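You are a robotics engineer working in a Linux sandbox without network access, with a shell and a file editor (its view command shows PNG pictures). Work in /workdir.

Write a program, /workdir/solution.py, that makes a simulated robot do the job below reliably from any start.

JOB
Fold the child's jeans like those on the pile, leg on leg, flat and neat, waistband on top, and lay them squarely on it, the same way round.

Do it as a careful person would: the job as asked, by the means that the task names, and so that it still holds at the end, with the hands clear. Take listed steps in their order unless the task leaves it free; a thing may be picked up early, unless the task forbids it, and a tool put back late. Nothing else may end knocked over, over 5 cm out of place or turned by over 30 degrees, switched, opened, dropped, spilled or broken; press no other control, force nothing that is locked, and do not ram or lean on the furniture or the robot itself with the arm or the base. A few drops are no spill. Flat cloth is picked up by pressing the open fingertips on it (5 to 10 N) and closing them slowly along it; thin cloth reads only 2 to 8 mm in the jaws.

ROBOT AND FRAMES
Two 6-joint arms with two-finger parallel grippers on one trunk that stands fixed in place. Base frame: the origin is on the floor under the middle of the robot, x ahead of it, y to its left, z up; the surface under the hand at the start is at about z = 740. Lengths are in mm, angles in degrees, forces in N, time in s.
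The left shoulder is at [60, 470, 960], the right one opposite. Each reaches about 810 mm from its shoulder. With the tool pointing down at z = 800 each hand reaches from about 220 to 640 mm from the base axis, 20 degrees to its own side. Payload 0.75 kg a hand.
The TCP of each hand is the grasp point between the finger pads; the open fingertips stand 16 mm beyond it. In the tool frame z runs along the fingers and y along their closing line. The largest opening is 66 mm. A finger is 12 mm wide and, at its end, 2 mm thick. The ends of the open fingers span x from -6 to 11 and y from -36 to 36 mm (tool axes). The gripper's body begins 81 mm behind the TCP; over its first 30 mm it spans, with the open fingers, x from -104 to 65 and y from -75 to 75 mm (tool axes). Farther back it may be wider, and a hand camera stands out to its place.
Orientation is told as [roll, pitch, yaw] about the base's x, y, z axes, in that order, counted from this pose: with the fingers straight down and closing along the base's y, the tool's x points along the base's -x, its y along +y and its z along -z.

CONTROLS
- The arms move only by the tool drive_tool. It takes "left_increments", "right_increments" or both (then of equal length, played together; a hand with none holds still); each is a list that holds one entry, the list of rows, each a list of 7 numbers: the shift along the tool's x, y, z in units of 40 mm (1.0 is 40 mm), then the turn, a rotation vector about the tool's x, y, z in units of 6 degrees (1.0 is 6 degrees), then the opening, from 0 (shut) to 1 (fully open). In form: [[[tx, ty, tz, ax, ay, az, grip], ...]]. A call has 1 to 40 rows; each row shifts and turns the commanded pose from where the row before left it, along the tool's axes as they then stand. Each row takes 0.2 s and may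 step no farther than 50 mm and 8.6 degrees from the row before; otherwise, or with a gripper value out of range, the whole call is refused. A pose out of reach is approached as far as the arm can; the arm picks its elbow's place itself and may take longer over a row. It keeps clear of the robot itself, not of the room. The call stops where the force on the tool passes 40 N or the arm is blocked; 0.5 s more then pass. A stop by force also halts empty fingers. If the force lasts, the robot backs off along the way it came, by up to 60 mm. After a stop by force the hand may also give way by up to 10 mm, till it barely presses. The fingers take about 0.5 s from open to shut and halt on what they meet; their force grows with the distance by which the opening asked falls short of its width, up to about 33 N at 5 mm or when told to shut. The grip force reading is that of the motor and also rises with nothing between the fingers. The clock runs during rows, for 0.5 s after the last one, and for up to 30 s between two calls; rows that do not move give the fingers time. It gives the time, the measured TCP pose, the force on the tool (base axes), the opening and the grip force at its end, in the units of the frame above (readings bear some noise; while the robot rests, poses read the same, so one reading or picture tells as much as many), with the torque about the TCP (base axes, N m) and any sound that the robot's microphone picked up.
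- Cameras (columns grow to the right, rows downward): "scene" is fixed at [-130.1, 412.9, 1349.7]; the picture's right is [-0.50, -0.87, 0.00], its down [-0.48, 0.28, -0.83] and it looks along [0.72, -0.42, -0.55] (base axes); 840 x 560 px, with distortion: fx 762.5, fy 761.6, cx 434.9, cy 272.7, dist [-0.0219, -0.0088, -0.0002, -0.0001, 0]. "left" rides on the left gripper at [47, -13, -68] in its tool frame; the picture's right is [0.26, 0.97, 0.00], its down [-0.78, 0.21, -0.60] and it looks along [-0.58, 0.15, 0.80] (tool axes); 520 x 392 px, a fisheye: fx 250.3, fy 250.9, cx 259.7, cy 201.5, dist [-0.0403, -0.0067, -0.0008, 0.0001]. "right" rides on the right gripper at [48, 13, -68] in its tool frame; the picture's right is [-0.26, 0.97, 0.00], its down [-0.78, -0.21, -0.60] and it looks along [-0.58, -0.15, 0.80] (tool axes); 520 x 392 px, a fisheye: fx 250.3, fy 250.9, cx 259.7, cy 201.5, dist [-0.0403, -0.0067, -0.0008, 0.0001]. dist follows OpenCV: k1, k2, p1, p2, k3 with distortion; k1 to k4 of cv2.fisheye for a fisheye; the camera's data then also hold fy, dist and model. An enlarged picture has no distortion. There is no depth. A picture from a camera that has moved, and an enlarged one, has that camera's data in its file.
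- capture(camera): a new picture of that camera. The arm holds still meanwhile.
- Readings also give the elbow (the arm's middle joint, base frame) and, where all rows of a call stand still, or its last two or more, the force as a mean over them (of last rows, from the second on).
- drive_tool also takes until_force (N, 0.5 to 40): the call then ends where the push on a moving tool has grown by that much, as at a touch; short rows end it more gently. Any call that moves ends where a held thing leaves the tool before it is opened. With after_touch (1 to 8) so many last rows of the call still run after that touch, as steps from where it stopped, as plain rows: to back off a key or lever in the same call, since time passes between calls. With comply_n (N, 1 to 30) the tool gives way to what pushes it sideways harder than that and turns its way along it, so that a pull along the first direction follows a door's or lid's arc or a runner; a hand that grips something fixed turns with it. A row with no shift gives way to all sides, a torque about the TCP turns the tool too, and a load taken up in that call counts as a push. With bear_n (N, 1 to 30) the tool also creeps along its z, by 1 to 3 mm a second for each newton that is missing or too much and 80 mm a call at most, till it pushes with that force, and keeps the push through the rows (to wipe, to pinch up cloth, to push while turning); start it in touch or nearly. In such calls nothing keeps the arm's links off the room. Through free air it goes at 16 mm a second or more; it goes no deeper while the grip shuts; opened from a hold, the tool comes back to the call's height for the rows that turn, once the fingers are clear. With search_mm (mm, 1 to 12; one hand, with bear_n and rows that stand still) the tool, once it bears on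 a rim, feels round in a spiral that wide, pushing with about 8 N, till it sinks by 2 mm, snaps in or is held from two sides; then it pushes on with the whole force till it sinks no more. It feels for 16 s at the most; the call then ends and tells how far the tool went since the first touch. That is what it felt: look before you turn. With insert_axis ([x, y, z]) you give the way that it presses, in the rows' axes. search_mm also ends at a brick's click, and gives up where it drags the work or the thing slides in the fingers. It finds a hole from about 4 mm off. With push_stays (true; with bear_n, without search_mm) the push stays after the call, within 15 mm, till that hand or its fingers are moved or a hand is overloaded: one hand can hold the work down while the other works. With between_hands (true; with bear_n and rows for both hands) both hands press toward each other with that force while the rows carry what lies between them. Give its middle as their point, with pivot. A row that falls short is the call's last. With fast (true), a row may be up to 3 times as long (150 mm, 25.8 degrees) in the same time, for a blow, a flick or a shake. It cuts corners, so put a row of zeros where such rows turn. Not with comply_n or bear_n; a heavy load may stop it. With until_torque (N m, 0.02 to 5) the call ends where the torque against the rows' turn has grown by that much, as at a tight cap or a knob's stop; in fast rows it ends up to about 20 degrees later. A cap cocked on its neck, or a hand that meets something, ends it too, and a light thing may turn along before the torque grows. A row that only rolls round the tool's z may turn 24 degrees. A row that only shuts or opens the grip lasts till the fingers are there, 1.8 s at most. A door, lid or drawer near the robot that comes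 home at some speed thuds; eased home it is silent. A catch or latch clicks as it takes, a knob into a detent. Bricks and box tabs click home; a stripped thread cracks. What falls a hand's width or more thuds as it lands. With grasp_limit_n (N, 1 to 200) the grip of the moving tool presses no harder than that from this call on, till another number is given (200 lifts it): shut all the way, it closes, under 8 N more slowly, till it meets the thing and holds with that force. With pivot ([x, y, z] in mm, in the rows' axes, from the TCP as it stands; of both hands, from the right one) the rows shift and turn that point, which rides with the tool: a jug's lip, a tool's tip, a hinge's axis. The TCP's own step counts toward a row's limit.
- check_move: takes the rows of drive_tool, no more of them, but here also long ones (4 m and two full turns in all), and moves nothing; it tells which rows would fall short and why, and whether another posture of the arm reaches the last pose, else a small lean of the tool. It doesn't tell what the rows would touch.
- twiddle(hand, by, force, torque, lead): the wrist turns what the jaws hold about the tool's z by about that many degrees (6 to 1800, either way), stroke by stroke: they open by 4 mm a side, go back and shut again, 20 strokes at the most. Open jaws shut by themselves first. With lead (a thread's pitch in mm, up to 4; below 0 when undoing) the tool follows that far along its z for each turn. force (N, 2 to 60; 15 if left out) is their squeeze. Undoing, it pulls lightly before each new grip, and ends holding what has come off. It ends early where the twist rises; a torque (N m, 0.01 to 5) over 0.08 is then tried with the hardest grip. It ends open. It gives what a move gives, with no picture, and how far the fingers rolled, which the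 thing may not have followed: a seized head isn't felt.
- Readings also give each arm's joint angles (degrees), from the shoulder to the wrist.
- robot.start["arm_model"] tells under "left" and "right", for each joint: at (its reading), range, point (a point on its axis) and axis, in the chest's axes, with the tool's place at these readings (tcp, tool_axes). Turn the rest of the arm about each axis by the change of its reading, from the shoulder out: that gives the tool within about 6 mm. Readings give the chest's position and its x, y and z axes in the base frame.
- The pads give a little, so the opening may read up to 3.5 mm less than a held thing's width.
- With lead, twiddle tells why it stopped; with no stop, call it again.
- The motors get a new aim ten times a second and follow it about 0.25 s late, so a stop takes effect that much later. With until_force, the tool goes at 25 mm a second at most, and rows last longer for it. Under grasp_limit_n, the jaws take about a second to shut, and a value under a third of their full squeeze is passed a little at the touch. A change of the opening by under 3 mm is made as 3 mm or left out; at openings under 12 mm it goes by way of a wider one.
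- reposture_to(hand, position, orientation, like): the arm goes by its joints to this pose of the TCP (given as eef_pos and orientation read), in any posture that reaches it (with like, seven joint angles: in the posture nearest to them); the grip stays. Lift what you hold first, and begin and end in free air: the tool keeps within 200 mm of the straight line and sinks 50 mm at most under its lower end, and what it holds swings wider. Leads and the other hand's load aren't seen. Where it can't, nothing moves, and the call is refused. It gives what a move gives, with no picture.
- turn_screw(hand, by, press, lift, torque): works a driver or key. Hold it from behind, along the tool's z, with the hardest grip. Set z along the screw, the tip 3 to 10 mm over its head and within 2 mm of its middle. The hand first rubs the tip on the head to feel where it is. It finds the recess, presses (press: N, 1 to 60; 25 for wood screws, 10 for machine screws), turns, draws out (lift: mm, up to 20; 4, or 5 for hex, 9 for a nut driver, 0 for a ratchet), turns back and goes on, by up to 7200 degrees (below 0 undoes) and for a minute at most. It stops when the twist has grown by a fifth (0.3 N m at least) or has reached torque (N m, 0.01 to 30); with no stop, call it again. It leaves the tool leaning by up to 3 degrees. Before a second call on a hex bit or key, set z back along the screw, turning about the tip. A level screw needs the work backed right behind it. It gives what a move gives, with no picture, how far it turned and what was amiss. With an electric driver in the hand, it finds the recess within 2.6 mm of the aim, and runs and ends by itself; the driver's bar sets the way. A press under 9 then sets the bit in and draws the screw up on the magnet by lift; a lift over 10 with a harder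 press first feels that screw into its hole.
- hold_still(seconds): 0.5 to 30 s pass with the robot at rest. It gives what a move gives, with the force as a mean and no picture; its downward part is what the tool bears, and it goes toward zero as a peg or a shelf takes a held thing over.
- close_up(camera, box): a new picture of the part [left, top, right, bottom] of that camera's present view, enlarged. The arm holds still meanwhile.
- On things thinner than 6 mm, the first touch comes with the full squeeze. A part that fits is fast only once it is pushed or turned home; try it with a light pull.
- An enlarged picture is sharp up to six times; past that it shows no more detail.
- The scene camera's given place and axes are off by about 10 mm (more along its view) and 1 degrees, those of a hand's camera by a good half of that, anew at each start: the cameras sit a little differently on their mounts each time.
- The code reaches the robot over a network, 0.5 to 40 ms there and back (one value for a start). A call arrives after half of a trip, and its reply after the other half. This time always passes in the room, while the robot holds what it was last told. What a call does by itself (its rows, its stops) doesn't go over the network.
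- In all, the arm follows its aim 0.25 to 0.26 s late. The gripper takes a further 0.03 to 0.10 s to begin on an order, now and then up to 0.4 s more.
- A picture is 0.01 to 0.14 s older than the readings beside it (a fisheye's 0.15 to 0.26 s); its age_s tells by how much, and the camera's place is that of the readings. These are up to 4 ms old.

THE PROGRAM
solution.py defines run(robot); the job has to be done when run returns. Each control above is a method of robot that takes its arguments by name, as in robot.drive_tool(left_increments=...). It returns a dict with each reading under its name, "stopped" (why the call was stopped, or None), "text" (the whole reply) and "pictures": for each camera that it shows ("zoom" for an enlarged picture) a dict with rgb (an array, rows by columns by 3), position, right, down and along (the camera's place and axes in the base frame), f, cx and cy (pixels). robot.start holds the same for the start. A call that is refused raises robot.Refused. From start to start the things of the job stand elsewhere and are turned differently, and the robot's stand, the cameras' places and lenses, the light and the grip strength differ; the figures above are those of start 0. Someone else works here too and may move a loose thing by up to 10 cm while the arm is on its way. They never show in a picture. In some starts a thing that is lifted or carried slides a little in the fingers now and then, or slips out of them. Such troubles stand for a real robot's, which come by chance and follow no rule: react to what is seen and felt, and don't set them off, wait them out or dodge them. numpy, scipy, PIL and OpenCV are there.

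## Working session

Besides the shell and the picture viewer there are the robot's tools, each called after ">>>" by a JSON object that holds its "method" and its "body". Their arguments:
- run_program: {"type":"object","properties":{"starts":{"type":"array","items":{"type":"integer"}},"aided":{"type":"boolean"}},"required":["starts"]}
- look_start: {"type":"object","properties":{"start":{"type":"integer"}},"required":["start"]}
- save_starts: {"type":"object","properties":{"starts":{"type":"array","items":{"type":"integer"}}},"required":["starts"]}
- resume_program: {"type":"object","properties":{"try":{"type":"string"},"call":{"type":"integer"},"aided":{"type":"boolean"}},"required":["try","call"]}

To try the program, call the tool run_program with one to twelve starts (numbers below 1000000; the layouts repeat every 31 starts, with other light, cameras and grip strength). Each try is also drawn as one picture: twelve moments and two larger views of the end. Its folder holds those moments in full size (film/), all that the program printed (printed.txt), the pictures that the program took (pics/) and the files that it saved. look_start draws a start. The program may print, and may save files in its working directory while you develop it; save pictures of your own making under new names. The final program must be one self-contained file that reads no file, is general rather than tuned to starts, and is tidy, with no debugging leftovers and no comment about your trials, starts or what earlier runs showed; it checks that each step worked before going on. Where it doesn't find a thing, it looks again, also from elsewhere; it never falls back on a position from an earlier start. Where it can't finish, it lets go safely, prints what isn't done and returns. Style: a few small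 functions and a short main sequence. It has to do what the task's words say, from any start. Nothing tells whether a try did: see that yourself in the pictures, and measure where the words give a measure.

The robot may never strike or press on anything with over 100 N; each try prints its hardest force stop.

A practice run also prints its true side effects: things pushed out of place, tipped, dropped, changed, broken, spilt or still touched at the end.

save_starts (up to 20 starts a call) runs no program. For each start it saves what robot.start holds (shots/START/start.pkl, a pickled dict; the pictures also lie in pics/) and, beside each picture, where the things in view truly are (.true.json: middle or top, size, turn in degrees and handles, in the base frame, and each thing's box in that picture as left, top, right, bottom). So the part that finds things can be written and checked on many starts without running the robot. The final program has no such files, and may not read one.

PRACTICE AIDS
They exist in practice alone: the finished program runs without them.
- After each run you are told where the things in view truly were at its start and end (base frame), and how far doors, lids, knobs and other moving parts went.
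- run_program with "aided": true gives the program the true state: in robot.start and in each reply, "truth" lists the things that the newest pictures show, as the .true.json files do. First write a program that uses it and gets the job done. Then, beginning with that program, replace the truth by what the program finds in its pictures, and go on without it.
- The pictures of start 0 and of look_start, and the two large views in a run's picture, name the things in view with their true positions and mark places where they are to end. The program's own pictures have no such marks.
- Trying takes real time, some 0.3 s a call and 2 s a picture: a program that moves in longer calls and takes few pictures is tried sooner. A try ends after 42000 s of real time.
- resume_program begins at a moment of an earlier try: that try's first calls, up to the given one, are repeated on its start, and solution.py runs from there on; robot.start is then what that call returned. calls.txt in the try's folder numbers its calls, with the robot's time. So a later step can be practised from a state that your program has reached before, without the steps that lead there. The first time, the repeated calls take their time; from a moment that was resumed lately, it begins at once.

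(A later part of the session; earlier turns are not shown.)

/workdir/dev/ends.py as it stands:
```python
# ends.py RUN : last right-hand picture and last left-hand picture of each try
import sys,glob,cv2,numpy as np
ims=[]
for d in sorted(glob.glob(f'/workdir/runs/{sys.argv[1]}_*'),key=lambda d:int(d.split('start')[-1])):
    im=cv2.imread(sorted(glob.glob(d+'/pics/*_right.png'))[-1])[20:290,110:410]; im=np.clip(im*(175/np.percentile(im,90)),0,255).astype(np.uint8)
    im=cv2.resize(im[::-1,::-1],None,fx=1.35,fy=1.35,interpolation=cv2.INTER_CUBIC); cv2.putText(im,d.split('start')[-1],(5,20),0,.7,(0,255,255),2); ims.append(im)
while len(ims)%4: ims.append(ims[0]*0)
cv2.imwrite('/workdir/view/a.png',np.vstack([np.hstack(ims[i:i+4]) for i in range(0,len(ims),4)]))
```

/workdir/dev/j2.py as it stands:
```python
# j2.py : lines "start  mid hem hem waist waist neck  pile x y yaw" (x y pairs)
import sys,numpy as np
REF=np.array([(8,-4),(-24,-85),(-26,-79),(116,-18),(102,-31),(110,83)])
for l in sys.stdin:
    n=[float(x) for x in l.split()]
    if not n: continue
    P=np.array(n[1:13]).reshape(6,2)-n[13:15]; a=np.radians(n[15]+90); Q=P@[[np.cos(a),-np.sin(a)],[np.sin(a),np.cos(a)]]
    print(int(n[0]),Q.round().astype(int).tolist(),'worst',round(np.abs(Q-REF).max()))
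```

```bash
cd /workdir && sed -n 520,1000p solution.py
```

```text
        for hand, spot in spots.items():
            yaw = heading(arms.from_shoulder(hand, spot)) + swing
            for lean in range(24, -30, -3):
                poses[hand] = vec(*spot[:2], 1010) - (75 - 3.5 * lean) * bearing(yaw), tool(yaw, -lean, yaw)
                if arms.stretch(hand, *poses[hand]) < 560:
                    break
        pictures += look_from(arms, poses)
    return pictures


def survey(arms, aside):
    """Look over the whole table, measure the arms' errors if that is still needed, and find pile, jeans and wall."""
    pictures = [arms.picture(h) for h in HANDS]
    for views in zip(*SURVEY.values()):
        pictures += look_from(arms, {h: arms.reachable(h, vec(x, y + aside, z), tool(yaw + aside / 3, lean))
                                     for h, (x, y, z, yaw, lean) in zip(HANDS, views)})
    if not arms.proven:
        errors, misfit = calibrate(pictures)
        check(np.median(misfit) < 0.15, "the pictures of the table don't agree")
        arms.correct(errors)
    pile = look_at_pile(arms, find_pile(pictures))
    beside_pile = [picture for picture in pictures if picture["position"][1] > pile.middle()[1] + 80]
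    return pile, find_jeans(beside_pile, pile, -90), find_wall(pictures)


def look_at_pile(arms, guess):
    """The pile from above, with u running toward its waistband."""
    pictures = look_at(arms, {"right": guess.middle()})
    pile = find_pile(pictures)
    return Outline(pile.points, pile.direction - 180) if waistband_mark(pictures, pile) < 0.4 else pile


def look_at_jeans(arms, guess, pile):
    """Look at the jeans where they ought to lie, and again where they do if that is elsewhere."""
    for _ in range(3):
        middle = guess.middle()
        if guess.length > 1.5 * pile.length:
            spots = {"left": guess.at(0.2 * guess.length, 0), "right": guess.at(0.8 * guess.length, 0)}
        else:
            spots = {"right": middle}
            arms.move({"left": (vec(400, max(middle[1], 0) + 250, 970), tool(-90))})
        guess = find_jeans(look_at(arms, spots), pile, guess.direction)
        if np.linalg.norm(guess.middle() - middle) < 70:
            return guess
    raise Trouble("the jeans don't stay where I look for them")


def look_at_free_end(arms, strip, pile):
    """The strip whose waist the left hand holds, placed by where the right hand sees its other end."""
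    found = find_jeans(look_at(arms, {"right": strip.at(strip.length - 95, 0)}), pile, strip.direction)
    placed = strip.placed(found.at(found.length - strip.length, (strip.width - found.width) / 2), found.direction)
    check(abs(strip.place_of(placed.origin)[0]) < 60, "the strip isn't as long as it should be")
    return placed


def watch_pile(arms):
    """The pile as the left hand sees it from the side, which serves only to tell changes; None if it doesn't."""
    pictures = look_from(arms, {"left": WATCHING})
    with suppress(Trouble):
        return find_pile(pictures)


def follow_pile(pile, before, now):
    """The pile, moved as far as two looks from the same place differ."""
    if not (before and now):
        return pile
    shift, swing = now.middle() - before.middle(), (now.direction - before.direction + 90) % 180 - 90
    if np.linalg.norm(shift) < 15 + size_gap(now, before):
        return pile
    direction = pile.direction + swing
    return pile.placed(pile.middle() + shift - pile.length / 2 * bearing(direction), direction)


# ---------------------------------------------------------------- gripping

HOVER = 32  # the height from which a pinch takes its last look
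SCOOP_LEAN = 59  # flat enough for the lower fingertip to slide along the table
END_DEPTH, PACKET_DEPTH = 18, 36  # how far it slides under an end of the jeans and under the folded packet
SAG = {"left": 1.5, "right": 0.0}  # how far each arm sinks as it slides


def edge_beyond(picture, edge, outward, most):
    """How far beyond the expected point a picture shows the cloth's edge, with its dark openings."""
    out, side, _ = np.moveaxis(grid(np.arange(-most, most + 1), np.arange(-3, 4), 0), -1, 0)
    points = edge + out[..., None] * bearing(outward) + side[..., None] * bearing(outward + 90)
    denim, light, _ = sample(picture, points)[0].mean(axis=1).T
    return np.sum((denim > 0.5) | (light < np.log(0.22 * picture["wood"][0]))) - most - 0.5


def edge_miss(picture, cloth, edge, outward, limit):
    """The same from close by, making sure that the cloth hasn't been moved."""
    miss = edge_beyond(picture, edge, outward, limit + 12)
    check(abs(miss) < limit and bare_share(picture, cloth) < 0.2, "the jeans aren't where I saw them")
    return miss


def touch_down(arms, aims, force):
    """Lower each hand over its aim, step by step, till a fingertip presses on the table."""
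    for step in range(14):
        shifts = {}
        for hand, aim in aims.items():
            (tip, axes), missing = arms.pose(hand), force - arms.reply[hand + "_wrist_force"][2]
            height = tip[2] - HALF_OPENING * abs(axes[2, 1]) - TABLE
            if step < 2:
                shifts[hand] = (aim - tip) * [1, 1, 0] + ((16, 5)[step] - height) * UP
            elif height > 12 or missing > 0:
                shifts[hand] = -max(height - 5, 1.2 + 0.5 * missing) * UP
        if not shifts:
            return
        arms.shift(shifts, step=12)
    raise Trouble("the fingers don't get down to the table")


def check_hold(arms, hands, thickness=1.0):
    check(all(arms.width(hand) > thickness for hand in hands), "the cloth isn't in the fingers")


def pinch_pose(arms, hand, spot, outward):
    """The open hand with its inner fingertip over a spot, leaning sideways as far as reach needs; None if it can't."""
    tip = spot + HALF_OPENING * bearing(outward) + HOVER * UP
    yaw = outward - 90 * np.sign(arms.from_shoulder(hand, tip) @ bearing(outward - 90))
    for lean in range(0, 43):
        if arms.stretch(hand, tip, tool(yaw, lean, yaw)) < MOST_STRETCH:
            return tip, tool(yaw, lean, yaw)
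    return None


def try_pinch(arms, cloth, spots, force):
    """Press the open fingertips on the cloth's edge and shut them; return where the inner ones caught it."""
    hover = {h: pinch_pose(arms, h, *spots[h]) for h in spots}
    arms.move({h: [(tip + 50 * UP, axes), (tip, axes), (tip, axes)] for h, (tip, axes) in hover.items()},
              grips={h: 1.0 for h in spots})
    aims = {}
    for hand, (spot, outward) in spots.items():
        edge = spot + cloth.to_edge(spot, outward) * bearing(outward) + 6 * UP
        aims[hand] = hover[hand][0] + edge_miss(arms.picture(hand), cloth, edge, outward, 14) * bearing(outward)
    touch_down(arms, aims, force)
    held = {h: arms.pose(h)[0] - HALF_OPENING * bearing(outward) for h, (_, outward) in spots.items()}
    paths = {h: [(arms.goal[h][0] - inward * bearing(outward), arms.goal[h][1]) for inward in np.linspace(12, 45, 11)]
             for h, (_, outward) in spots.items()}
    arms.follow(paths, {h: 0.0 for h in spots}, grasp_limit_n=25)
    return {h: at for h, at in held.items() if arms.width(h) > 1}


def pinch(arms, cloth, spots):
    """Pinch the cloth at each hand's (spot, outward heading), again with a hand that stays empty."""
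    held = {}
    for force in (8, 9, 10):
        held.update(try_pinch(arms, cloth, {h: spot for h, spot in spots.items() if h not in held}, force))
        if len(held) == len(spots):
            return held
    raise Trouble("the fingers don't catch the cloth")


def scooping(hand, direction, lean):
    """The tool pointing toward a heading, one finger above the other."""
    return tool(direction + (90 if hand == "left" else -90), lean, direction)


def scoop_heading(hand, edge, inward, wall):
    """The heading nearest to inward that keeps the hand off the robot's body and the wrist off the wall."""
    for direction in inward + np.arange(0, 50, 2) * (-1 if hand == "left" else 1):
        axes = scooping(hand, direction, SCOOP_LEAN)
        wrist, camera = edge - WRIST_TO_TIP * axes[:, 2], edge + axes @ vec(65, 0, -100)
        if min(wrist[0] - 55, camera[0]) > 190 and wrist[1] < wall - 25:
            return direction
    raise Trouble("there is no room for the hand at the end of the jeans")


def draw_back(arms, hand, depth):
    """Open a hand that has scooped so deep and take it out from under the cloth."""
    tip, axes = arms.goal[hand]
    tip = tip - (depth + 22) * bearing(heading(axes[:, 2])) + 22 * UP
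    arms.set_grip({hand: 1.0})
    arms.move({hand: [(tip, axes), (tip + 40 * UP, axes)]}, step=15)


def scoop(arms, hand, cloth, wall, depth, thickness):
    """Slide the lower finger so far under the hand's own end of the cloth and shut; return the (u, v) held."""
    u, outward = (25, cloth.direction + 180) if hand == "left" else (cloth.length - 25, cloth.direction)
    inside = cloth.at(u, cloth.middle_at(u)) - 35 * bearing(outward)
    edge = inside + cloth.to_edge(inside, outward) * bearing(outward)
    direction = scoop_heading(hand, edge, outward + 180, wall)
    axes, ahead = scooping(hand, direction, SCOOP_LEAN), bearing(direction)
    sideways = (ahead @ cloth.across) * cloth.across
    edge -= (depth + 25) * sideways
    above = HALF_OPENING * axes[:, 1] * np.sign(axes[2, 1])
    ready = edge - 14 * ahead + above + 22 * UP
    approach = [(ready + 90 * UP, scooping(hand, direction, 35)), (ready + 40 * UP, axes), (ready, axes), (ready, axes)]
    arms.move({hand: approach})
    miss = edge_miss(arms.picture(hand), cloth, edge - 22 * cloth.across + 2 * UP, direction + 180, 32)
    touch_down(arms, {hand: edge - (miss + 8) * ahead + above}, 6)
    tip = arms.goal[hand][0] + (0.3 * (arms.reply[hand + "_wrist_force"][2] - 4) + SAG[hand]) * UP
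    gap = (edge + above - arms.pose(hand)[0]) @ ahead - miss + 8
    way = [tip + gap * ahead, tip + (gap + depth) * ahead + (3 + SAG[hand]) * UP]
    arms.move({hand: [(point, axes) for point in way]}, step=7)
    arms.set_grip({hand: 0.0}, grasp_limit_n=33)
    if arms.width(hand) < thickness:
        draw_back(arms, hand, depth)
        raise Trouble("the fingers didn't get round all the layers")
    return cloth.place_of(arms.pose(hand)[0] + miss * ahead - 14 * sideways)


def layer_left_behind(arms, hand):
    """Whether cloth still lies on the table under the shut fingers."""
    tip, axes = arms.pose(hand)
    ahead, aside = bearing(heading(axes[:, 2])), bearing(heading(axes[:, 0]))
    points = tip * [1, 1, 0] + grid(range(-22, -11), range(3, 14), TABLE + 1) @ [ahead, aside, UP]
    return sample(arms.picture(hand), points)[0][..., 0].mean() > 0.4


def scoop_end(arms, hand, strip, wall, thickness):
    """Scoop up the hand's end of the strip, anew if its lowest layer stays behind; return the (u, v) held."""
    for _ in range(4):
        held = scoop(arms, hand, strip, wall, END_DEPTH, thickness)
        if not layer_left_behind(arms, hand):
            return held
        draw_back(arms, hand, END_DEPTH)
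    return scoop(arms, hand, strip, wall, END_DEPTH, thickness)


def let_go(arms, hands):
    arms.set_grip({h: 1.0 for h in hands})
    arms.move({h: arms.reachable(h, arms.goal[h][0] + 90 * UP, arms.goal[h][1]) for h in hands}, step=30)


def back_off(arms, hands):
    """Set down whatever these hands hold, let go and bring them back up."""
    for hand in hands:
        with suppress(Trouble, arms.robot.Refused):
            if arms.grip[hand] < 1 < arms.width(hand):
                arms.shift({hand: (TABLE + 25 - arms.pose(hand)[0][2]) * UP}, step=15, until_force=15)
    with suppress(Trouble, arms.robot.Refused):
        let_go(arms, hands)
    for hand in hands:
        with suppress(arms.robot.Refused):
            arms.go_home(hand)


# ---------------------------------------------------------------- folding

HEM_ROOM = 165  # what the right hand needs between the hems and the pile
LANE_Y, WAIST_Y = 375, 470  # where the waist lies for the second and the third fold
BEND = 26  # the length of cloth that the fold at the waist takes up
# The way of the closing fingers' flanks and the camera's housing, from the fingertips, and the room that each needs.
HAND_BULK = [(vec(0, y, -52), 30) for y in np.linspace(-57, 57, 7)] + [(vec(60, 13, -90), 14)]


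def clear_of_pile(tip, axes, pile):
    """Whether a hand that comes down from this hover keeps off the pile."""
    for part, margin in HAND_BULK:
        point = tip - HOVER * UP + axes @ part
        beside = np.linalg.norm(pile.points[:, :2] - point[:2], axis=1).min()
        if np.hypot(beside, max(point[2] - PILE_TOP, 0)) < margin:
            return False
    return True


def first_within_reach(arms, hand, spots, pile):
    """The first (spot, outward heading) where the hand can pinch without touching the pile; None if there is none."""
    for spot, outward in spots:
        pose = pinch_pose(arms, hand, spot, outward)
        if pose and clear_of_pile(*pose, pile):
            return spot, outward
    return None


def far_leg_spots(arms, jeans, pile):
    """Where to pinch the far leg: at its hip, and across its hem's corner or else a little way up the seam."""
    across = jeans.direction + 90
    hip = jeans.at(85, jeans.to_edge(jeans.at(85, 0), across) - 25)
    corner = jeans.points[np.argmax(jeans.points @ bearing(across - 45))] - 29 * bearing(across - 45) + TABLE * UP
    ways = sorted((up * np.sin(np.radians(slant)) + 0.25 * abs(slant - 45), up, slant)
                  for up in (0, 10, 20, 30) for slant in range(20, 75, 5))
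    spots = {"left": [(hip, across + slant) for slant in range(18, 70, 5)],
             "right": [(corner - up * jeans.along, across - slant) for _, up, slant in ways]}
    return {hand: first_within_reach(arms, hand, spots[hand], pile) for hand in HANDS}


def make_room(arms, jeans, pile, wall):
    """Draw the open jeans a little away from the pile; return both as they lie then."""
    waist = scoop(arms, "left", jeans, wall, END_DEPTH, 0.5)
    jeans = draw_by_waist(arms, jeans, waist, 62, wall - 115)  # the hand has to fit behind the waist again
    let_go(arms, ["left"])
    pile = look_at_pile(arms, pile)
    return look_at_jeans(arms, jeans, pile), pile


def fold_leg_on_leg(arms, jeans, pile):
    """Turn the far leg over onto the near one; return where the strip ought to lie."""
    spots = far_leg_spots(arms, jeans, pile)
    check(all(spots.values()), "I can't get at the far leg")
    held = pinch(arms, jeans, spots)
    arms.proven = True
    paths = {h: [] for h in HANDS}
    for hand in HANDS:
        (u, v), axes = jeans.place_of(held[hand]), arms.goal[hand][1]
        upright, slant = turn_between(axes, tool(yaw_of(axes))), spots[hand][1] - jeans.direction - 90
        for share in np.arange(1, 17) / 16:
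            side, rise = np.cos(np.pi * share), np.sin(np.pi * share)
            if hand == "left":
                height = 0.92 * v * rise + 6 + 19 * share ** 2
                tip = jeans.at(u + 8 * rise - 4 * share, v * side + 16 * share, height)
            else:
                height = np.interp(side, [-1, -0.8, 0, 0.55, 0.9, 1], [25, 58, 138, 109, 47, 6])
                tip = jeans.at(u - 8 * rise + 2 * share, v * side - 3 * share, height)
            swing = np.radians(-2 * slant) * np.clip((share - 0.15) / 0.65, 0, 1)
            paths[hand].append(arms.reachable(hand, tip, turn(swing * UP) @ turn(0.45 * share * upright) @ axes))
    arms.follow(paths)
    arms.settle({h: path[-1] for h, path in paths.items()})
    check_hold(arms, HANDS)
    let_go(arms, HANDS)
    return jeans.placed(jeans.at(0, -jeans.width / 4), jeans.direction)


def turn_over(arms, hand, cloth, end, height):
    """Carry the end that a hand holds in an arc to a point, mirroring the tool's yaw as the cloth turns; let go."""
    start, axes = arms.goal[hand]
    swing = turn_between(axes, tool(2 * (cloth.direction + 90) - yaw_of(axes)))
    path = []
    for share in np.linspace(0, 1, int(np.linalg.norm(end - start) / 21))[1:]:
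        tip = start + (end - start) * (1 - np.cos(np.pi * share)) / 2 + height * np.sin(np.pi * share) * UP
        path.append(arms.reachable(hand, tip, turn(swing * min(1, 1.3 * share)) @ axes))
    arms.follow({hand: path})
    arms.settle({hand: path[-1]})
    check_hold(arms, [hand])
    let_go(arms, [hand])


def draw_by_waist(arms, strip, waist, distance, wall):
    """Draw the cloth so far to the left as the wall allows, in line with its middle so that it doesn't turn."""
    tip, axes = arms.goal["left"]
    line, upright = strip.at(*waist) - strip.at(290, -10), tool(yaw_of(axes))
    pull = line * max(min(distance, wall - 65 - tip[1]), 0) / line[1]
    arms.move({"left": [(tip + 3 * UP, upright), (tip + 3 * UP + pull, upright)]}, step=20)
    check_hold(arms, ["left"])
    return strip.placed(strip.origin + pull, strip.direction)


def take_hems(arms, strip, pile, wall):
    """Scoop up the hems while the left hand keeps the waist; return the strip as it lies and the (u, v) held."""
    for tries_left in (2, 1, 0):
        try:
            strip = look_at_free_end(arms, strip, pile)
            return strip, scoop_end(arms, "right", strip, wall, 2.5)
        except Trouble as trouble:
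            check(tries_left, trouble)
            back_off(arms, ["right"])


def fold_hems(arms, strip, waist, pile, wall):
    """Stretch the strip out in front of the robot and fold its hems over the knees; return the doubled strip."""
    u, v = strip.place_of(pile.points)
    room = np.min(u[np.abs(v - strip.middle_at(strip.length - 25)) < 125], initial=np.inf) - strip.length
    strip = draw_by_waist(arms, strip, waist, max(HEM_ROOM - room, 5), wall)
    strip, (u, v) = take_hems(arms, strip, pile, wall)
    lane = strip.placed(vec(np.clip(strip.middle()[0], 360, 395), LANE_Y, 0), -90)
    square = turn(np.radians(lane.direction - strip.direction) * UP)
    tip, raised = arms.goal["right"][0], tool(yaw_of(arms.goal["right"][1]), 25, strip.direction + 180)
    left_way = [arms.goal["left"], (lane.at(*waist, 30), square @ arms.goal["left"][1])]
    right_way = [(tip + 65 * UP - 10 * strip.along, raised), (lane.at(u - 20, v, 95), square @ raised)]
    arms.move({"left": left_way, "right": right_way}, step=25)
    check_hold(arms, HANDS)
    lane.length = 2 * pile.length + BEND
    turn_over(arms, "right", lane, lane.at(2 * lane.length - u, v - 1, 26), 55)
    return lane


def fold_waist(arms, strip, waist, pile, wall):
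    """Draw the doubled strip clear of the pile and lay its waistband on the fold of the hems."""
    u, v = waist
    strip = draw_by_waist(arms, strip, waist, WAIST_Y - u - arms.goal["left"][0][1], wall)
    strip = look_at_free_end(arms, strip, pile)
    arms.move({"right": (vec(400, -230, 1000), tool(20))})
    turn_over(arms, "left", strip, strip.at(strip.length - u + 2, v - 3, 38), 135)
    return pile.placed(strip.at(strip.length - pile.length, 0), strip.direction)


def fold_in_thirds(arms, strip, pile, wall):
    """Fold the hems over the knees, unless that is done, and the waist over both; return where that ought to lie."""
    waist = scoop_end(arms, "left", strip, wall, 3.0)
    if strip.length > 2.45 * pile.length:
        strip = fold_hems(arms, strip, waist, pile, wall)
    return fold_waist(arms, strip, waist, pile, wall)


# ---------------------------------------------------------------- laying it on the pile

TWIST, SWAY = 2.5, 6  # how far the hanging packet turns in the fingers and swings aside


def lift_packet(arms, packet, pile, wall):
    """Take the packet by its waistband end and let it hang in front of the pile; return the (u, v) held."""
    behind = arms.reachable("left", packet.at(-130, 0, 230), tool(packet.direction))
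    fold = packet.at(0, 0, 8), packet.direction + 180
    before = edge_beyond(look_from(arms, {"left": behind})[0], *fold, 50)
    u, v = scoop(arms, "right", packet, wall, PACKET_DEPTH, 10)
    pushed = edge_beyond(arms.picture("left"), *fold, 50) - before
    u += np.clip(pushed, 0, PACKET_DEPTH)  # as far as the finger has pushed the packet, it holds less of it
    tip, inward, high = arms.pose("right")[0], packet.direction + 180, PILE_TOP + u + 30
    before_pile = vec(min(pile.origin[0], 290), pile.origin[1], high)
    way = [(tip + 50 * UP + 20 * packet.along, scooping("right", inward, 50)),
           (tip + 140 * UP + 80 * packet.along, scooping("right", inward, 30)),
           (tip * [1, 1, 0] + 170 * packet.along + high * UP, scooping("right", inward + 30, 0)),
           (before_pile, scooping("right", max(pile.direction, 0) + 180, 0))]
    arms.move({"right": [arms.reachable("right", *pose) for pose in way],
               "left": [arms.goal["left"]] * 2 + [(vec(400, 120, 1000), tool(-85, 20, -85)), WATCHING]}, step=28)
    check_hold(arms, ["right"], 8)
    return u, v


def lay_on_pile(arms, packet, pile, u, v):
    """Set the lower end of the packet, held at (u, v), on the pile's first edge and lay it down along the pile."""
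    pile = pile.placed(pile.origin + SWAY * pile.across, pile.direction - TWIST)
    top, near, back = PILE_TOP - TABLE, (pile.length - packet.length) / 2 + 4, pile.direction + 180
    last_axes = arms.reachable("right", pile.at(near + u, v, top + 28), scooping("right", back, 45))[1]
    reach = u - np.interp(-last_axes[:, 2] @ pile.along, [0, 0.5], [22, 11])  # an upright hand takes up more cloth
    path = [arms.reachable("right", pile.at(near + reach * np.sin(angle), v, top + 28 + (u - 43) * np.cos(angle)),
                           scooping("right", back, np.degrees(angle) / 2)) for angle in np.linspace(0, np.pi / 2, 15)]
    arms.move({"right": (path[0][0] + 40 * UP, path[0][1])}, step=25)
    arms.move({"right": path[0]}, step=20)
    arms.follow({"right": path[1:]})
    arms.settle({"right": path[-1]})
    check_hold(arms, ["right"], 8)


def slide_out(arms, pile):
    """Open the right hand and draw its lower finger out from under the jeans on the pile."""
    arms.shift({"right": 10 * UP}, step=4, grips={"right": 0.6})
    tip, back = arms.goal["right"][0], pile.direction + 180
    way = [arms.reachable("right", tip + out * pile.along + up * UP, scooping("right", back, lean))
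           for out, up, lean in ((45, 30, 25), (65, 100, 10))]
    arms.move({"right": way}, step=15)
    arms.set_grip({"right": 1.0})


def overhang(arms, pile):
    """Look how far the jeans on the pile stand over its edges."""
    patches = denim_patches(look_at(arms, {"right": pile.middle()}), PILE_TOP + 33, 100)
    check(patches, "I don't see the jeans on the pile")
    u, v = pile.place_of(min(patches, key=lambda patch: patch[:, 1].mean()))
    first, last = np.percentile(u, [1, 99])
    return max(-first, last - pile.length, np.percentile(np.abs(v), 98) - pile.width / 2)


# ---------------------------------------------------------------- the job

def fold_and_stack(arms, aside):
    """Look how far the jeans are folded and do the rest; return how far they stand over the pile's edges."""
    pile, jeans, wall = survey(arms, aside)
    if legs_apart(jeans):
        if not far_leg_spots(arms, jeans, pile)["right"]:
            jeans, pile = make_room(arms, jeans, pile, wall)
        jeans = fold_leg_on_leg(arms, jeans, pile)
    jeans = look_at_jeans(arms, jeans, pile)
    check(jeans.width < 1.3 * pile.width, "the jeans don't lie leg on leg")
    if jeans.length > 1.5 * pile.length:
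        jeans = fold_in_thirds(arms, jeans, pile, wall)
    pile, watched = look_at_pile(arms, pile), watch_pile(arms)
    jeans = look_at_jeans(arms, jeans, pile)
    check(size_gap(jeans, pile) < 50, "the folded jeans aren't the size of those on the pile")
    held = lift_packet(arms, jeans, pile, wall)
    pile = follow_pile(pile, watched, watch_pile(arms))
    lay_on_pile(arms, jeans, pile, *held)
    slide_out(arms, pile)
    return overhang(arms, pile)


def run(robot):
    arms = Arms(robot)
    for aside in (0, 25, -25, 12, -12):
        try:
            over = fold_and_stack(arms, aside)
            print("Done" if over < 20 else f"Not done: the jeans stand {over:.0f} mm over the pile's edge")
            return
        except (Trouble, robot.Refused, ValueError) as trouble:
            print("Trouble:", trouble)
            back_off(arms, HANDS)
    print("Not done: the jeans aren't folded and on the pile")
```

>>> {"method": "run_program", "body": {"starts": [2060,2061,2062,2063,2064,2065,2066,2067,2068,2069,2070,2071]}}

```text
start 2060: the program ran to its end; ended at 160 s after 127 calls; force stops 0; side effects: none; picture: runs/044_start2060/film.png
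truly, at the start (base frame, mm): small jeans middle [505.0, 129.0, 744.0], its own corners (two of the hem, then the upper outer ends) [[341.0, -203.0, 749.0], [715.0, -176.0, 749.0], [609.0, 462.0, 748.0], [359.0, 443.0, 751.0]], the middle of its top edge [482.0, 453.0, 742.0], 100% lying open
truly, at the end (base frame, mm): small jeans middle [498.0, -408.0, 806.0], its own corners (two of the hem, then the upper outer ends) [[436.0, -460.0, 822.0], [427.0, -461.0, 808.0], [590.0, -470.0, 825.0], [571.0, -474.0, 837.0]], the middle of its top edge [631.0, -377.0, 815.0], 25% lying open; folded jeans middle [496.0, -405.0, 779.0], turned -118.0 degrees; folded jeans middle [489.0, -410.0, 753.0], turned -120.0 degrees
Done

start 2061: the program ran to its end; ended at 150 s after 116 calls; force stops 0; side effects: none; picture: runs/044_start2061/film.png
truly, at the start (base frame, mm): small jeans middle [555.0, 94.0, 744.0], its own corners (two of the hem, then the upper outer ends) [[332.0, -202.0, 749.0], [705.0, -245.0, 749.0], [718.0, 402.0, 748.0], [468.0, 430.0, 751.0]], the middle of its top edge [591.0, 417.0, 742.0], 100% lying open
truly, at the end (base frame, mm): small jeans middle [560.0, -362.0, 806.0], its own corners (two of the hem, then the upper outer ends) [[518.0, -430.0, 823.0], [519.0, -427.0, 803.0], [662.0, -402.0, 825.0], [651.0, -406.0, 838.0]], the middle of its top edge [680.0, -293.0, 812.0], 24% lying open; folded jeans middle [557.0, -367.0, 779.0], turned -100.0 degrees; folded jeans middle [552.0, -376.0, 753.0], turned -102.0 degrees
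Done

start 2062: the program ran to its end; ended at 155 s after 118 calls; force stops 0; side effects: none; picture: runs/044_start2062/film.png
truly, at the start (base frame, mm): small jeans middle [410.0, 99.0, 744.0], its own corners (two of the hem, then the upper outer ends) [[281.0, -248.0, 749.0], [651.0, -183.0, 749.0], [480.0, 441.0, 748.0], [232.0, 396.0, 751.0]], the middle of its top edge [354.0, 419.0, 742.0], 100% lying open
truly, at the end (base frame, mm): small jeans middle [489.0, -338.0, 806.0], its own corners (two of the hem, then the upper outer ends) [[448.0, -399.0, 816.0], [447.0, -400.0, 802.0], [600.0, -356.0, 825.0], [584.0, -363.0, 839.0]], the middle of its top edge [592.0, -249.0, 814.0], 23% lying open; folded jeans middle [479.0, -337.0, 779.0], turned -91.0 degrees; folded jeans middle [476.0, -341.0, 753.0], turned -94.0 degrees; soap bar middle [762.0, -510.0, 754.0], turned -88.0 degrees
Done

start 2063: the program ran to its end; ended at 164 s after 127 calls; force stops 0; side effects: none; picture: runs/044_start2063/film.png
truly, at the start (base frame, mm): small jeans middle [452.0, 111.0, 744.0], its own corners (two of the hem, then the upper outer ends) [[264.0, -208.0, 749.0], [639.0, -209.0, 749.0], [580.0, 435.0, 748.0], [329.0, 435.0, 751.0]], the middle of its top edge [452.0, 436.0, 742.0], 100% lying open
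truly, at the end (base frame, mm): small jeans middle [542.0, -405.0, 806.0], its own corners (two of the hem, then the upper outer ends) [[494.0, -469.0, 815.0], [487.0, -467.0, 803.0], [645.0, -453.0, 829.0], [633.0, -445.0, 842.0]], the middle of its top edge [667.0, -340.0, 807.0], 25% lying open; folded jeans middle [538.0, -404.0, 779.0], turned -105.0 degrees; folded jeans middle [533.0, -411.0, 753.0], turned -107.0 degrees; soap bar middle [812.0, -510.0, 754.0], turned -88.0 degrees
Done

start 2064: the program ran to its end; ended at 156 s after 118 calls; force stops 0; side effects: none; picture: runs/044_start2064/film.png
truly, at the start (base frame, mm): small jeans middle [414.0, 101.0, 744.0], its own corners (two of the hem, then the upper outer ends) [[188.0, -193.0, 749.0], [560.0, -239.0, 749.0], [580.0, 407.0, 748.0], [331.0, 438.0, 751.0]], the middle of its top edge [454.0, 424.0, 742.0], 100% lying open; folded jeans middle [500.0, -401.0, 779.0], turned -62.0 degrees; pitcher middle [753.0, 510.0, 825.0], turned -99.0 degrees; folded jeans middle [496.0, -410.0, 753.0], turned -64.0 degrees
truly, at the end (base frame, mm): small jeans middle [511.0, -400.0, 806.0], its own corners (two of the hem, then the upper outer ends) [[511.0, -482.0, 818.0], [501.0, -481.0, 804.0], [611.0, -373.0, 823.0], [598.0, -379.0, 839.0]], the middle of its top edge [550.0, -274.0, 814.0], 23% lying open; folded jeans middle [500.0, -401.0, 779.0], turned -62.0 degrees; folded jeans middle [496.0, -410.0, 753.0], turned -64.0 degrees; soap bar middle [762.0, -510.0, 754.0], turned -88.0 degrees
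Done

start 2065: the program ran to its end; ended at 155 s after 119 calls; force stops 0; side effects: none; picture: runs/044_start2065/film.png
truly, at the start (base frame, mm): small jeans middle [439.0, 87.0, 744.0], its own corners (two of the hem, then the upper outer ends) [[245.0, -228.0, 749.0], [620.0, -236.0, 749.0], [573.0, 409.0, 748.0], [322.0, 414.0, 751.0]], the middle of its top edge [446.0, 412.0, 742.0], 100% lying open
truly, at the end (base frame, mm): small jeans middle [451.0, -373.0, 806.0], its own corners (two of the hem, then the upper outer ends) [[436.0, -457.0, 818.0], [429.0, -457.0, 800.0], [556.0, -389.0, 824.0], [542.0, -386.0, 838.0]], the middle of its top edge [538.0, -273.0, 808.0], 24% lying open; folded jeans middle [444.0, -378.0, 779.0], turned -82.0 degrees; folded jeans middle [436.0, -383.0, 753.0], turned -85.0 degrees; soap bar middle [762.0, -510.0, 754.0], turned -88.0 degrees
Done

start 2066: the program ran to its end; ended at 150 s after 113 calls; force stops 0; side effects: none; picture: runs/044_start2066/film.png
truly, at the start (base frame, mm): small jeans middle [489.0, 148.0, 744.0], its own corners (two of the hem, then the upper outer ends) [[332.0, -187.0, 749.0], [706.0, -153.0, 749.0], [586.0, 483.0, 748.0], [336.0, 459.0, 751.0]], the middle of its top edge [459.0, 472.0, 742.0], 100% lying open; pitcher middle [803.0, 560.0, 825.0], turned -99.0 degrees
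truly, at the end (base frame, mm): small jeans middle [464.0, -347.0, 805.0], its own corners (two of the hem, then the upper outer ends) [[456.0, -421.0, 813.0], [437.0, -437.0, 802.0], [576.0, -354.0, 825.0], [565.0, -347.0, 836.0]], the middle of its top edge [550.0, -236.0, 805.0], 25% lying open; folded jeans middle [458.0, -351.0, 779.0], turned -78.0 degrees; folded jeans middle [450.0, -360.0, 753.0], turned -80.0 degrees; soap bar middle [812.0, -460.0, 754.0], turned -88.0 degrees
Done

start 2067: the program ran to its end; ended at 155 s after 118 calls; force stops 0; side effects: none; picture: runs/044_start2067/film.png
truly, at the start (base frame, mm): small jeans middle [406.0, 180.0, 744.0], its own corners (two of the hem, then the upper outer ends) [[226.0, -144.0, 749.0], [601.0, -135.0, 749.0], [526.0, 507.0, 748.0], [275.0, 501.0, 751.0]], the middle of its top edge [399.0, 505.0, 742.0], 100% lying open; folded jeans middle [365.0, -355.0, 779.0], turned -83.0 degrees; pitcher middle [703.0, 560.0, 825.0], turned -99.0 degrees; folded jeans middle [356.0, -360.0, 753.0], turned -86.0 degrees
truly, at the end (base frame, mm): small jeans middle [374.0, -355.0, 806.0], its own corners (two of the hem, then the upper outer ends) [[350.0, -436.0, 824.0], [350.0, -434.0, 805.0], [482.0, -348.0, 823.0], [465.0, -376.0, 829.0]], the middle of its top edge [459.0, -260.0, 821.0], 25% lying open; folded jeans middle [365.0, -355.0, 779.0], turned -83.0 degrees; folded jeans middle [356.0, -360.0, 753.0], turned -86.0 degrees; soap bar middle [712.0, -460.0, 754.0], turned -88.0 degrees
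Done

start 2068: the program ran to its end; ended at 158 s after 119 calls; force stops 0; side effects: none; picture: runs/044_start2068/film.png
truly, at the start (base frame, mm): small jeans middle [417.0, 104.0, 744.0], its own corners (two of the hem, then the upper outer ends) [[255.0, -229.0, 749.0], [629.0, -200.0, 749.0], [519.0, 438.0, 748.0], [268.0, 417.0, 751.0]], the middle of its top edge [392.0, 428.0, 742.0], 100% lying open
truly, at the end (base frame, mm): small jeans middle [513.0, -388.0, 806.0], its own corners (two of the hem, then the upper outer ends) [[456.0, -444.0, 822.0], [450.0, -441.0, 808.0], [616.0, -431.0, 825.0], [598.0, -444.0, 838.0]], the middle of its top edge [638.0, -335.0, 818.0], 24% lying open; folded jeans middle [505.0, -383.0, 779.0], turned -106.0 degrees; folded jeans middle [500.0, -391.0, 753.0], turned -109.0 degrees; soap bar middle [762.0, -510.0, 754.0], turned -88.0 degrees
Done

start 2069: the program ran to its end; ended at 194 s after 157 calls; force stops 0; side effects: none; picture: runs/044_start2069/film.png
truly, at the start (base frame, mm): small jeans middle [377.0, 112.0, 744.0], its own corners (two of the hem, then the upper outer ends) [[205.0, -216.0, 749.0], [580.0, -198.0, 749.0], [489.0, 442.0, 748.0], [238.0, 430.0, 751.0]], the middle of its top edge [362.0, 437.0, 742.0], 100% lying open; pitcher middle [703.0, 510.0, 825.0], turned -99.0 degrees
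truly, at the end (base frame, mm): small jeans middle [354.0, -409.0, 806.0], its own corners (two of the hem, then the upper outer ends) [[320.0, -490.0, 823.0], [314.0, -486.0, 807.0], [461.0, -393.0, 824.0], [449.0, -418.0, 835.0]], the middle of its top edge [434.0, -303.0, 820.0], 24% lying open; folded jeans middle [347.0, -407.0, 779.0], turned -80.0 degrees; folded jeans middle [339.0, -414.0, 753.0], turned -82.0 degrees; soap bar middle [712.0, -510.0, 754.0], turned -88.0 degrees
Done

start 2070: the program ran to its end; ended at 161 s after 126 calls; force stops 0; side effects: none; picture: runs/044_start2070/film.png
truly, at the start (base frame, mm): small jeans middle [449.0, 132.0, 744.0], its own corners (two of the hem, then the upper outer ends) [[218.0, -158.0, 749.0], [590.0, -210.0, 749.0], [620.0, 436.0, 748.0], [371.0, 470.0, 751.0]], the middle of its top edge [494.0, 454.0, 742.0], 100% lying open; pitcher middle [803.0, 510.0, 825.0], turned -99.0 degrees
truly, at the end (base frame, mm): small jeans middle [519.0, -345.0, 806.0], its own corners (two of the hem, then the upper outer ends) [[473.0, -414.0, 822.0], [467.0, -417.0, 807.0], [623.0, -348.0, 824.0], [612.0, -371.0, 839.0]], the middle of its top edge [617.0, -258.0, 821.0], 24% lying open; folded jeans middle [513.0, -346.0, 779.0], turned -88.0 degrees; folded jeans middle [507.0, -348.0, 753.0], turned -91.0 degrees; soap bar middle [812.0, -510.0, 754.0], turned -88.0 degrees
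Done

start 2071: the program ran to its end; ended at 156 s after 118 calls; force stops 0; side effects: none; picture: runs/044_start2071/film.png
truly, at the start (base frame, mm): small jeans middle [374.0, 75.0, 744.0], its own corners (two of the hem, then the upper outer ends) [[212.0, -258.0, 749.0], [586.0, -229.0, 749.0], [476.0, 408.0, 748.0], [226.0, 388.0, 751.0]], the middle of its top edge [349.0, 399.0, 742.0], 100% lying open; pitcher middle [753.0, 510.0, 825.0], turned -99.0 degrees; folded jeans middle [477.0, -385.0, 779.0], turned -95.0 degrees; folded jeans middle [473.0, -391.0, 753.0], turned -98.0 degrees
truly, at the end (base frame, mm): small jeans middle [487.0, -389.0, 806.0], its own corners (two of the hem, then the upper outer ends) [[441.0, -459.0, 820.0], [438.0, -457.0, 805.0], [590.0, -408.0, 822.0], [573.0, -430.0, 832.0]], the middle of its top edge [590.0, -313.0, 820.0], 24% lying open; folded jeans middle [477.0, -385.0, 779.0], turned -95.0 degrees; folded jeans middle [473.0, -391.0, 753.0], turned -98.0 degrees; soap bar middle [762.0, -510.0, 754.0], turned -88.0 degrees
Done
```

```bash
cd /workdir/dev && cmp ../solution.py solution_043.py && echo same
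python3 j2.py <<'E'
2060 498 -408 436 -460 427 -461 590 -470 571 -474 631 -377 496 -405 -118
2061 560 -362 518 -430 519 -427 662 -402 651 -406 680 -293 557 -367 -100
2062 489 -338 448 -399 447 -400 600 -356 584 -363 592 -249 479 -337 -91
2063 542 -405 494 -469 487 -467 645 -453 633 -445 667 -340 538 -404 -105
2064 511 -400 511 -482 501 -481 611 -373 598 -379 550 -274 500 -401 -62
2065 451 -373 436 -457 429 -457 556 -389 542 -386 538 -273 444 -378 -82
2066 464 -347 456 -421 437 -437 576 -354 565 -347 550 -236 458 -351 -78
2067 374 -355 350 -436 350 -434 482 -348 465 -376 459 -260 365 -355 -83
2068 513 -388 456 -444 450 -441 616 -431 598 -444 638 -335 505 -383 -106
2069 354 -409 320 -490 314 -486 461 -393 449 -418 434 -303 347 -407 -80
2070 519 -345 473 -414 467 -417 623 -348 612 -371 617 -258 513 -346 -88
2071 487 -389 441 -459 438 -457 590 -408 573 -430 590 -313 477 -385 -95
E
python3 ends.py 044; cat ../runs/044_*/printed.txt | sort | uniq -c
```

```text
same
2060 [[3, -2], [-27, -77], [-35, -82], [114, -13], [99, -26], [106, 88]] worst 9
2061 [[2, 5], [-27, -69], [-27, -66], [109, -16], [99, -22], [108, 94]] worst 16
2062 [[10, -1], [-30, -63], [-31, -64], [121, -17], [105, -24], [111, 90]] worst 22
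2063 [[4, 0], [-26, -74], [-33, -74], [116, -20], [102, -15], [108, 95]] worst 16
2064 [[10, -4], [-28, -77], [-37, -71], [111, -27], [97, -27], [104, 89]] worst 11
2065 [[8, 4], [-19, -77], [-26, -76], [109, -26], [96, -22], [108, 91]] worst 9
2066 [[7, 3], [-17, -68], [-38, -80], [115, -27], [105, -18], [114, 93]] worst 17
2067 [[9, -1], [-25, -79], [-25, -77], [117, -7], [97, -33], [105, 83]] worst 11
2068 [[9, -3], [-30, -72], [-37, -71], [120, -16], [106, -33], [115, 83]] worst 13
2069 [[7, -3], [-41, -77], [-46, -72], [115, -6], [99, -29], [104, 87]] worst 20
2070 [[6, 1], [-42, -67], [-48, -69], [110, -6], [98, -28], [107, 84]] worst 22
2071 [[10, -3], [-29, -77], [-33, -75], [115, -13], [100, -36], [106, 82]] worst 8
     12 Done
```

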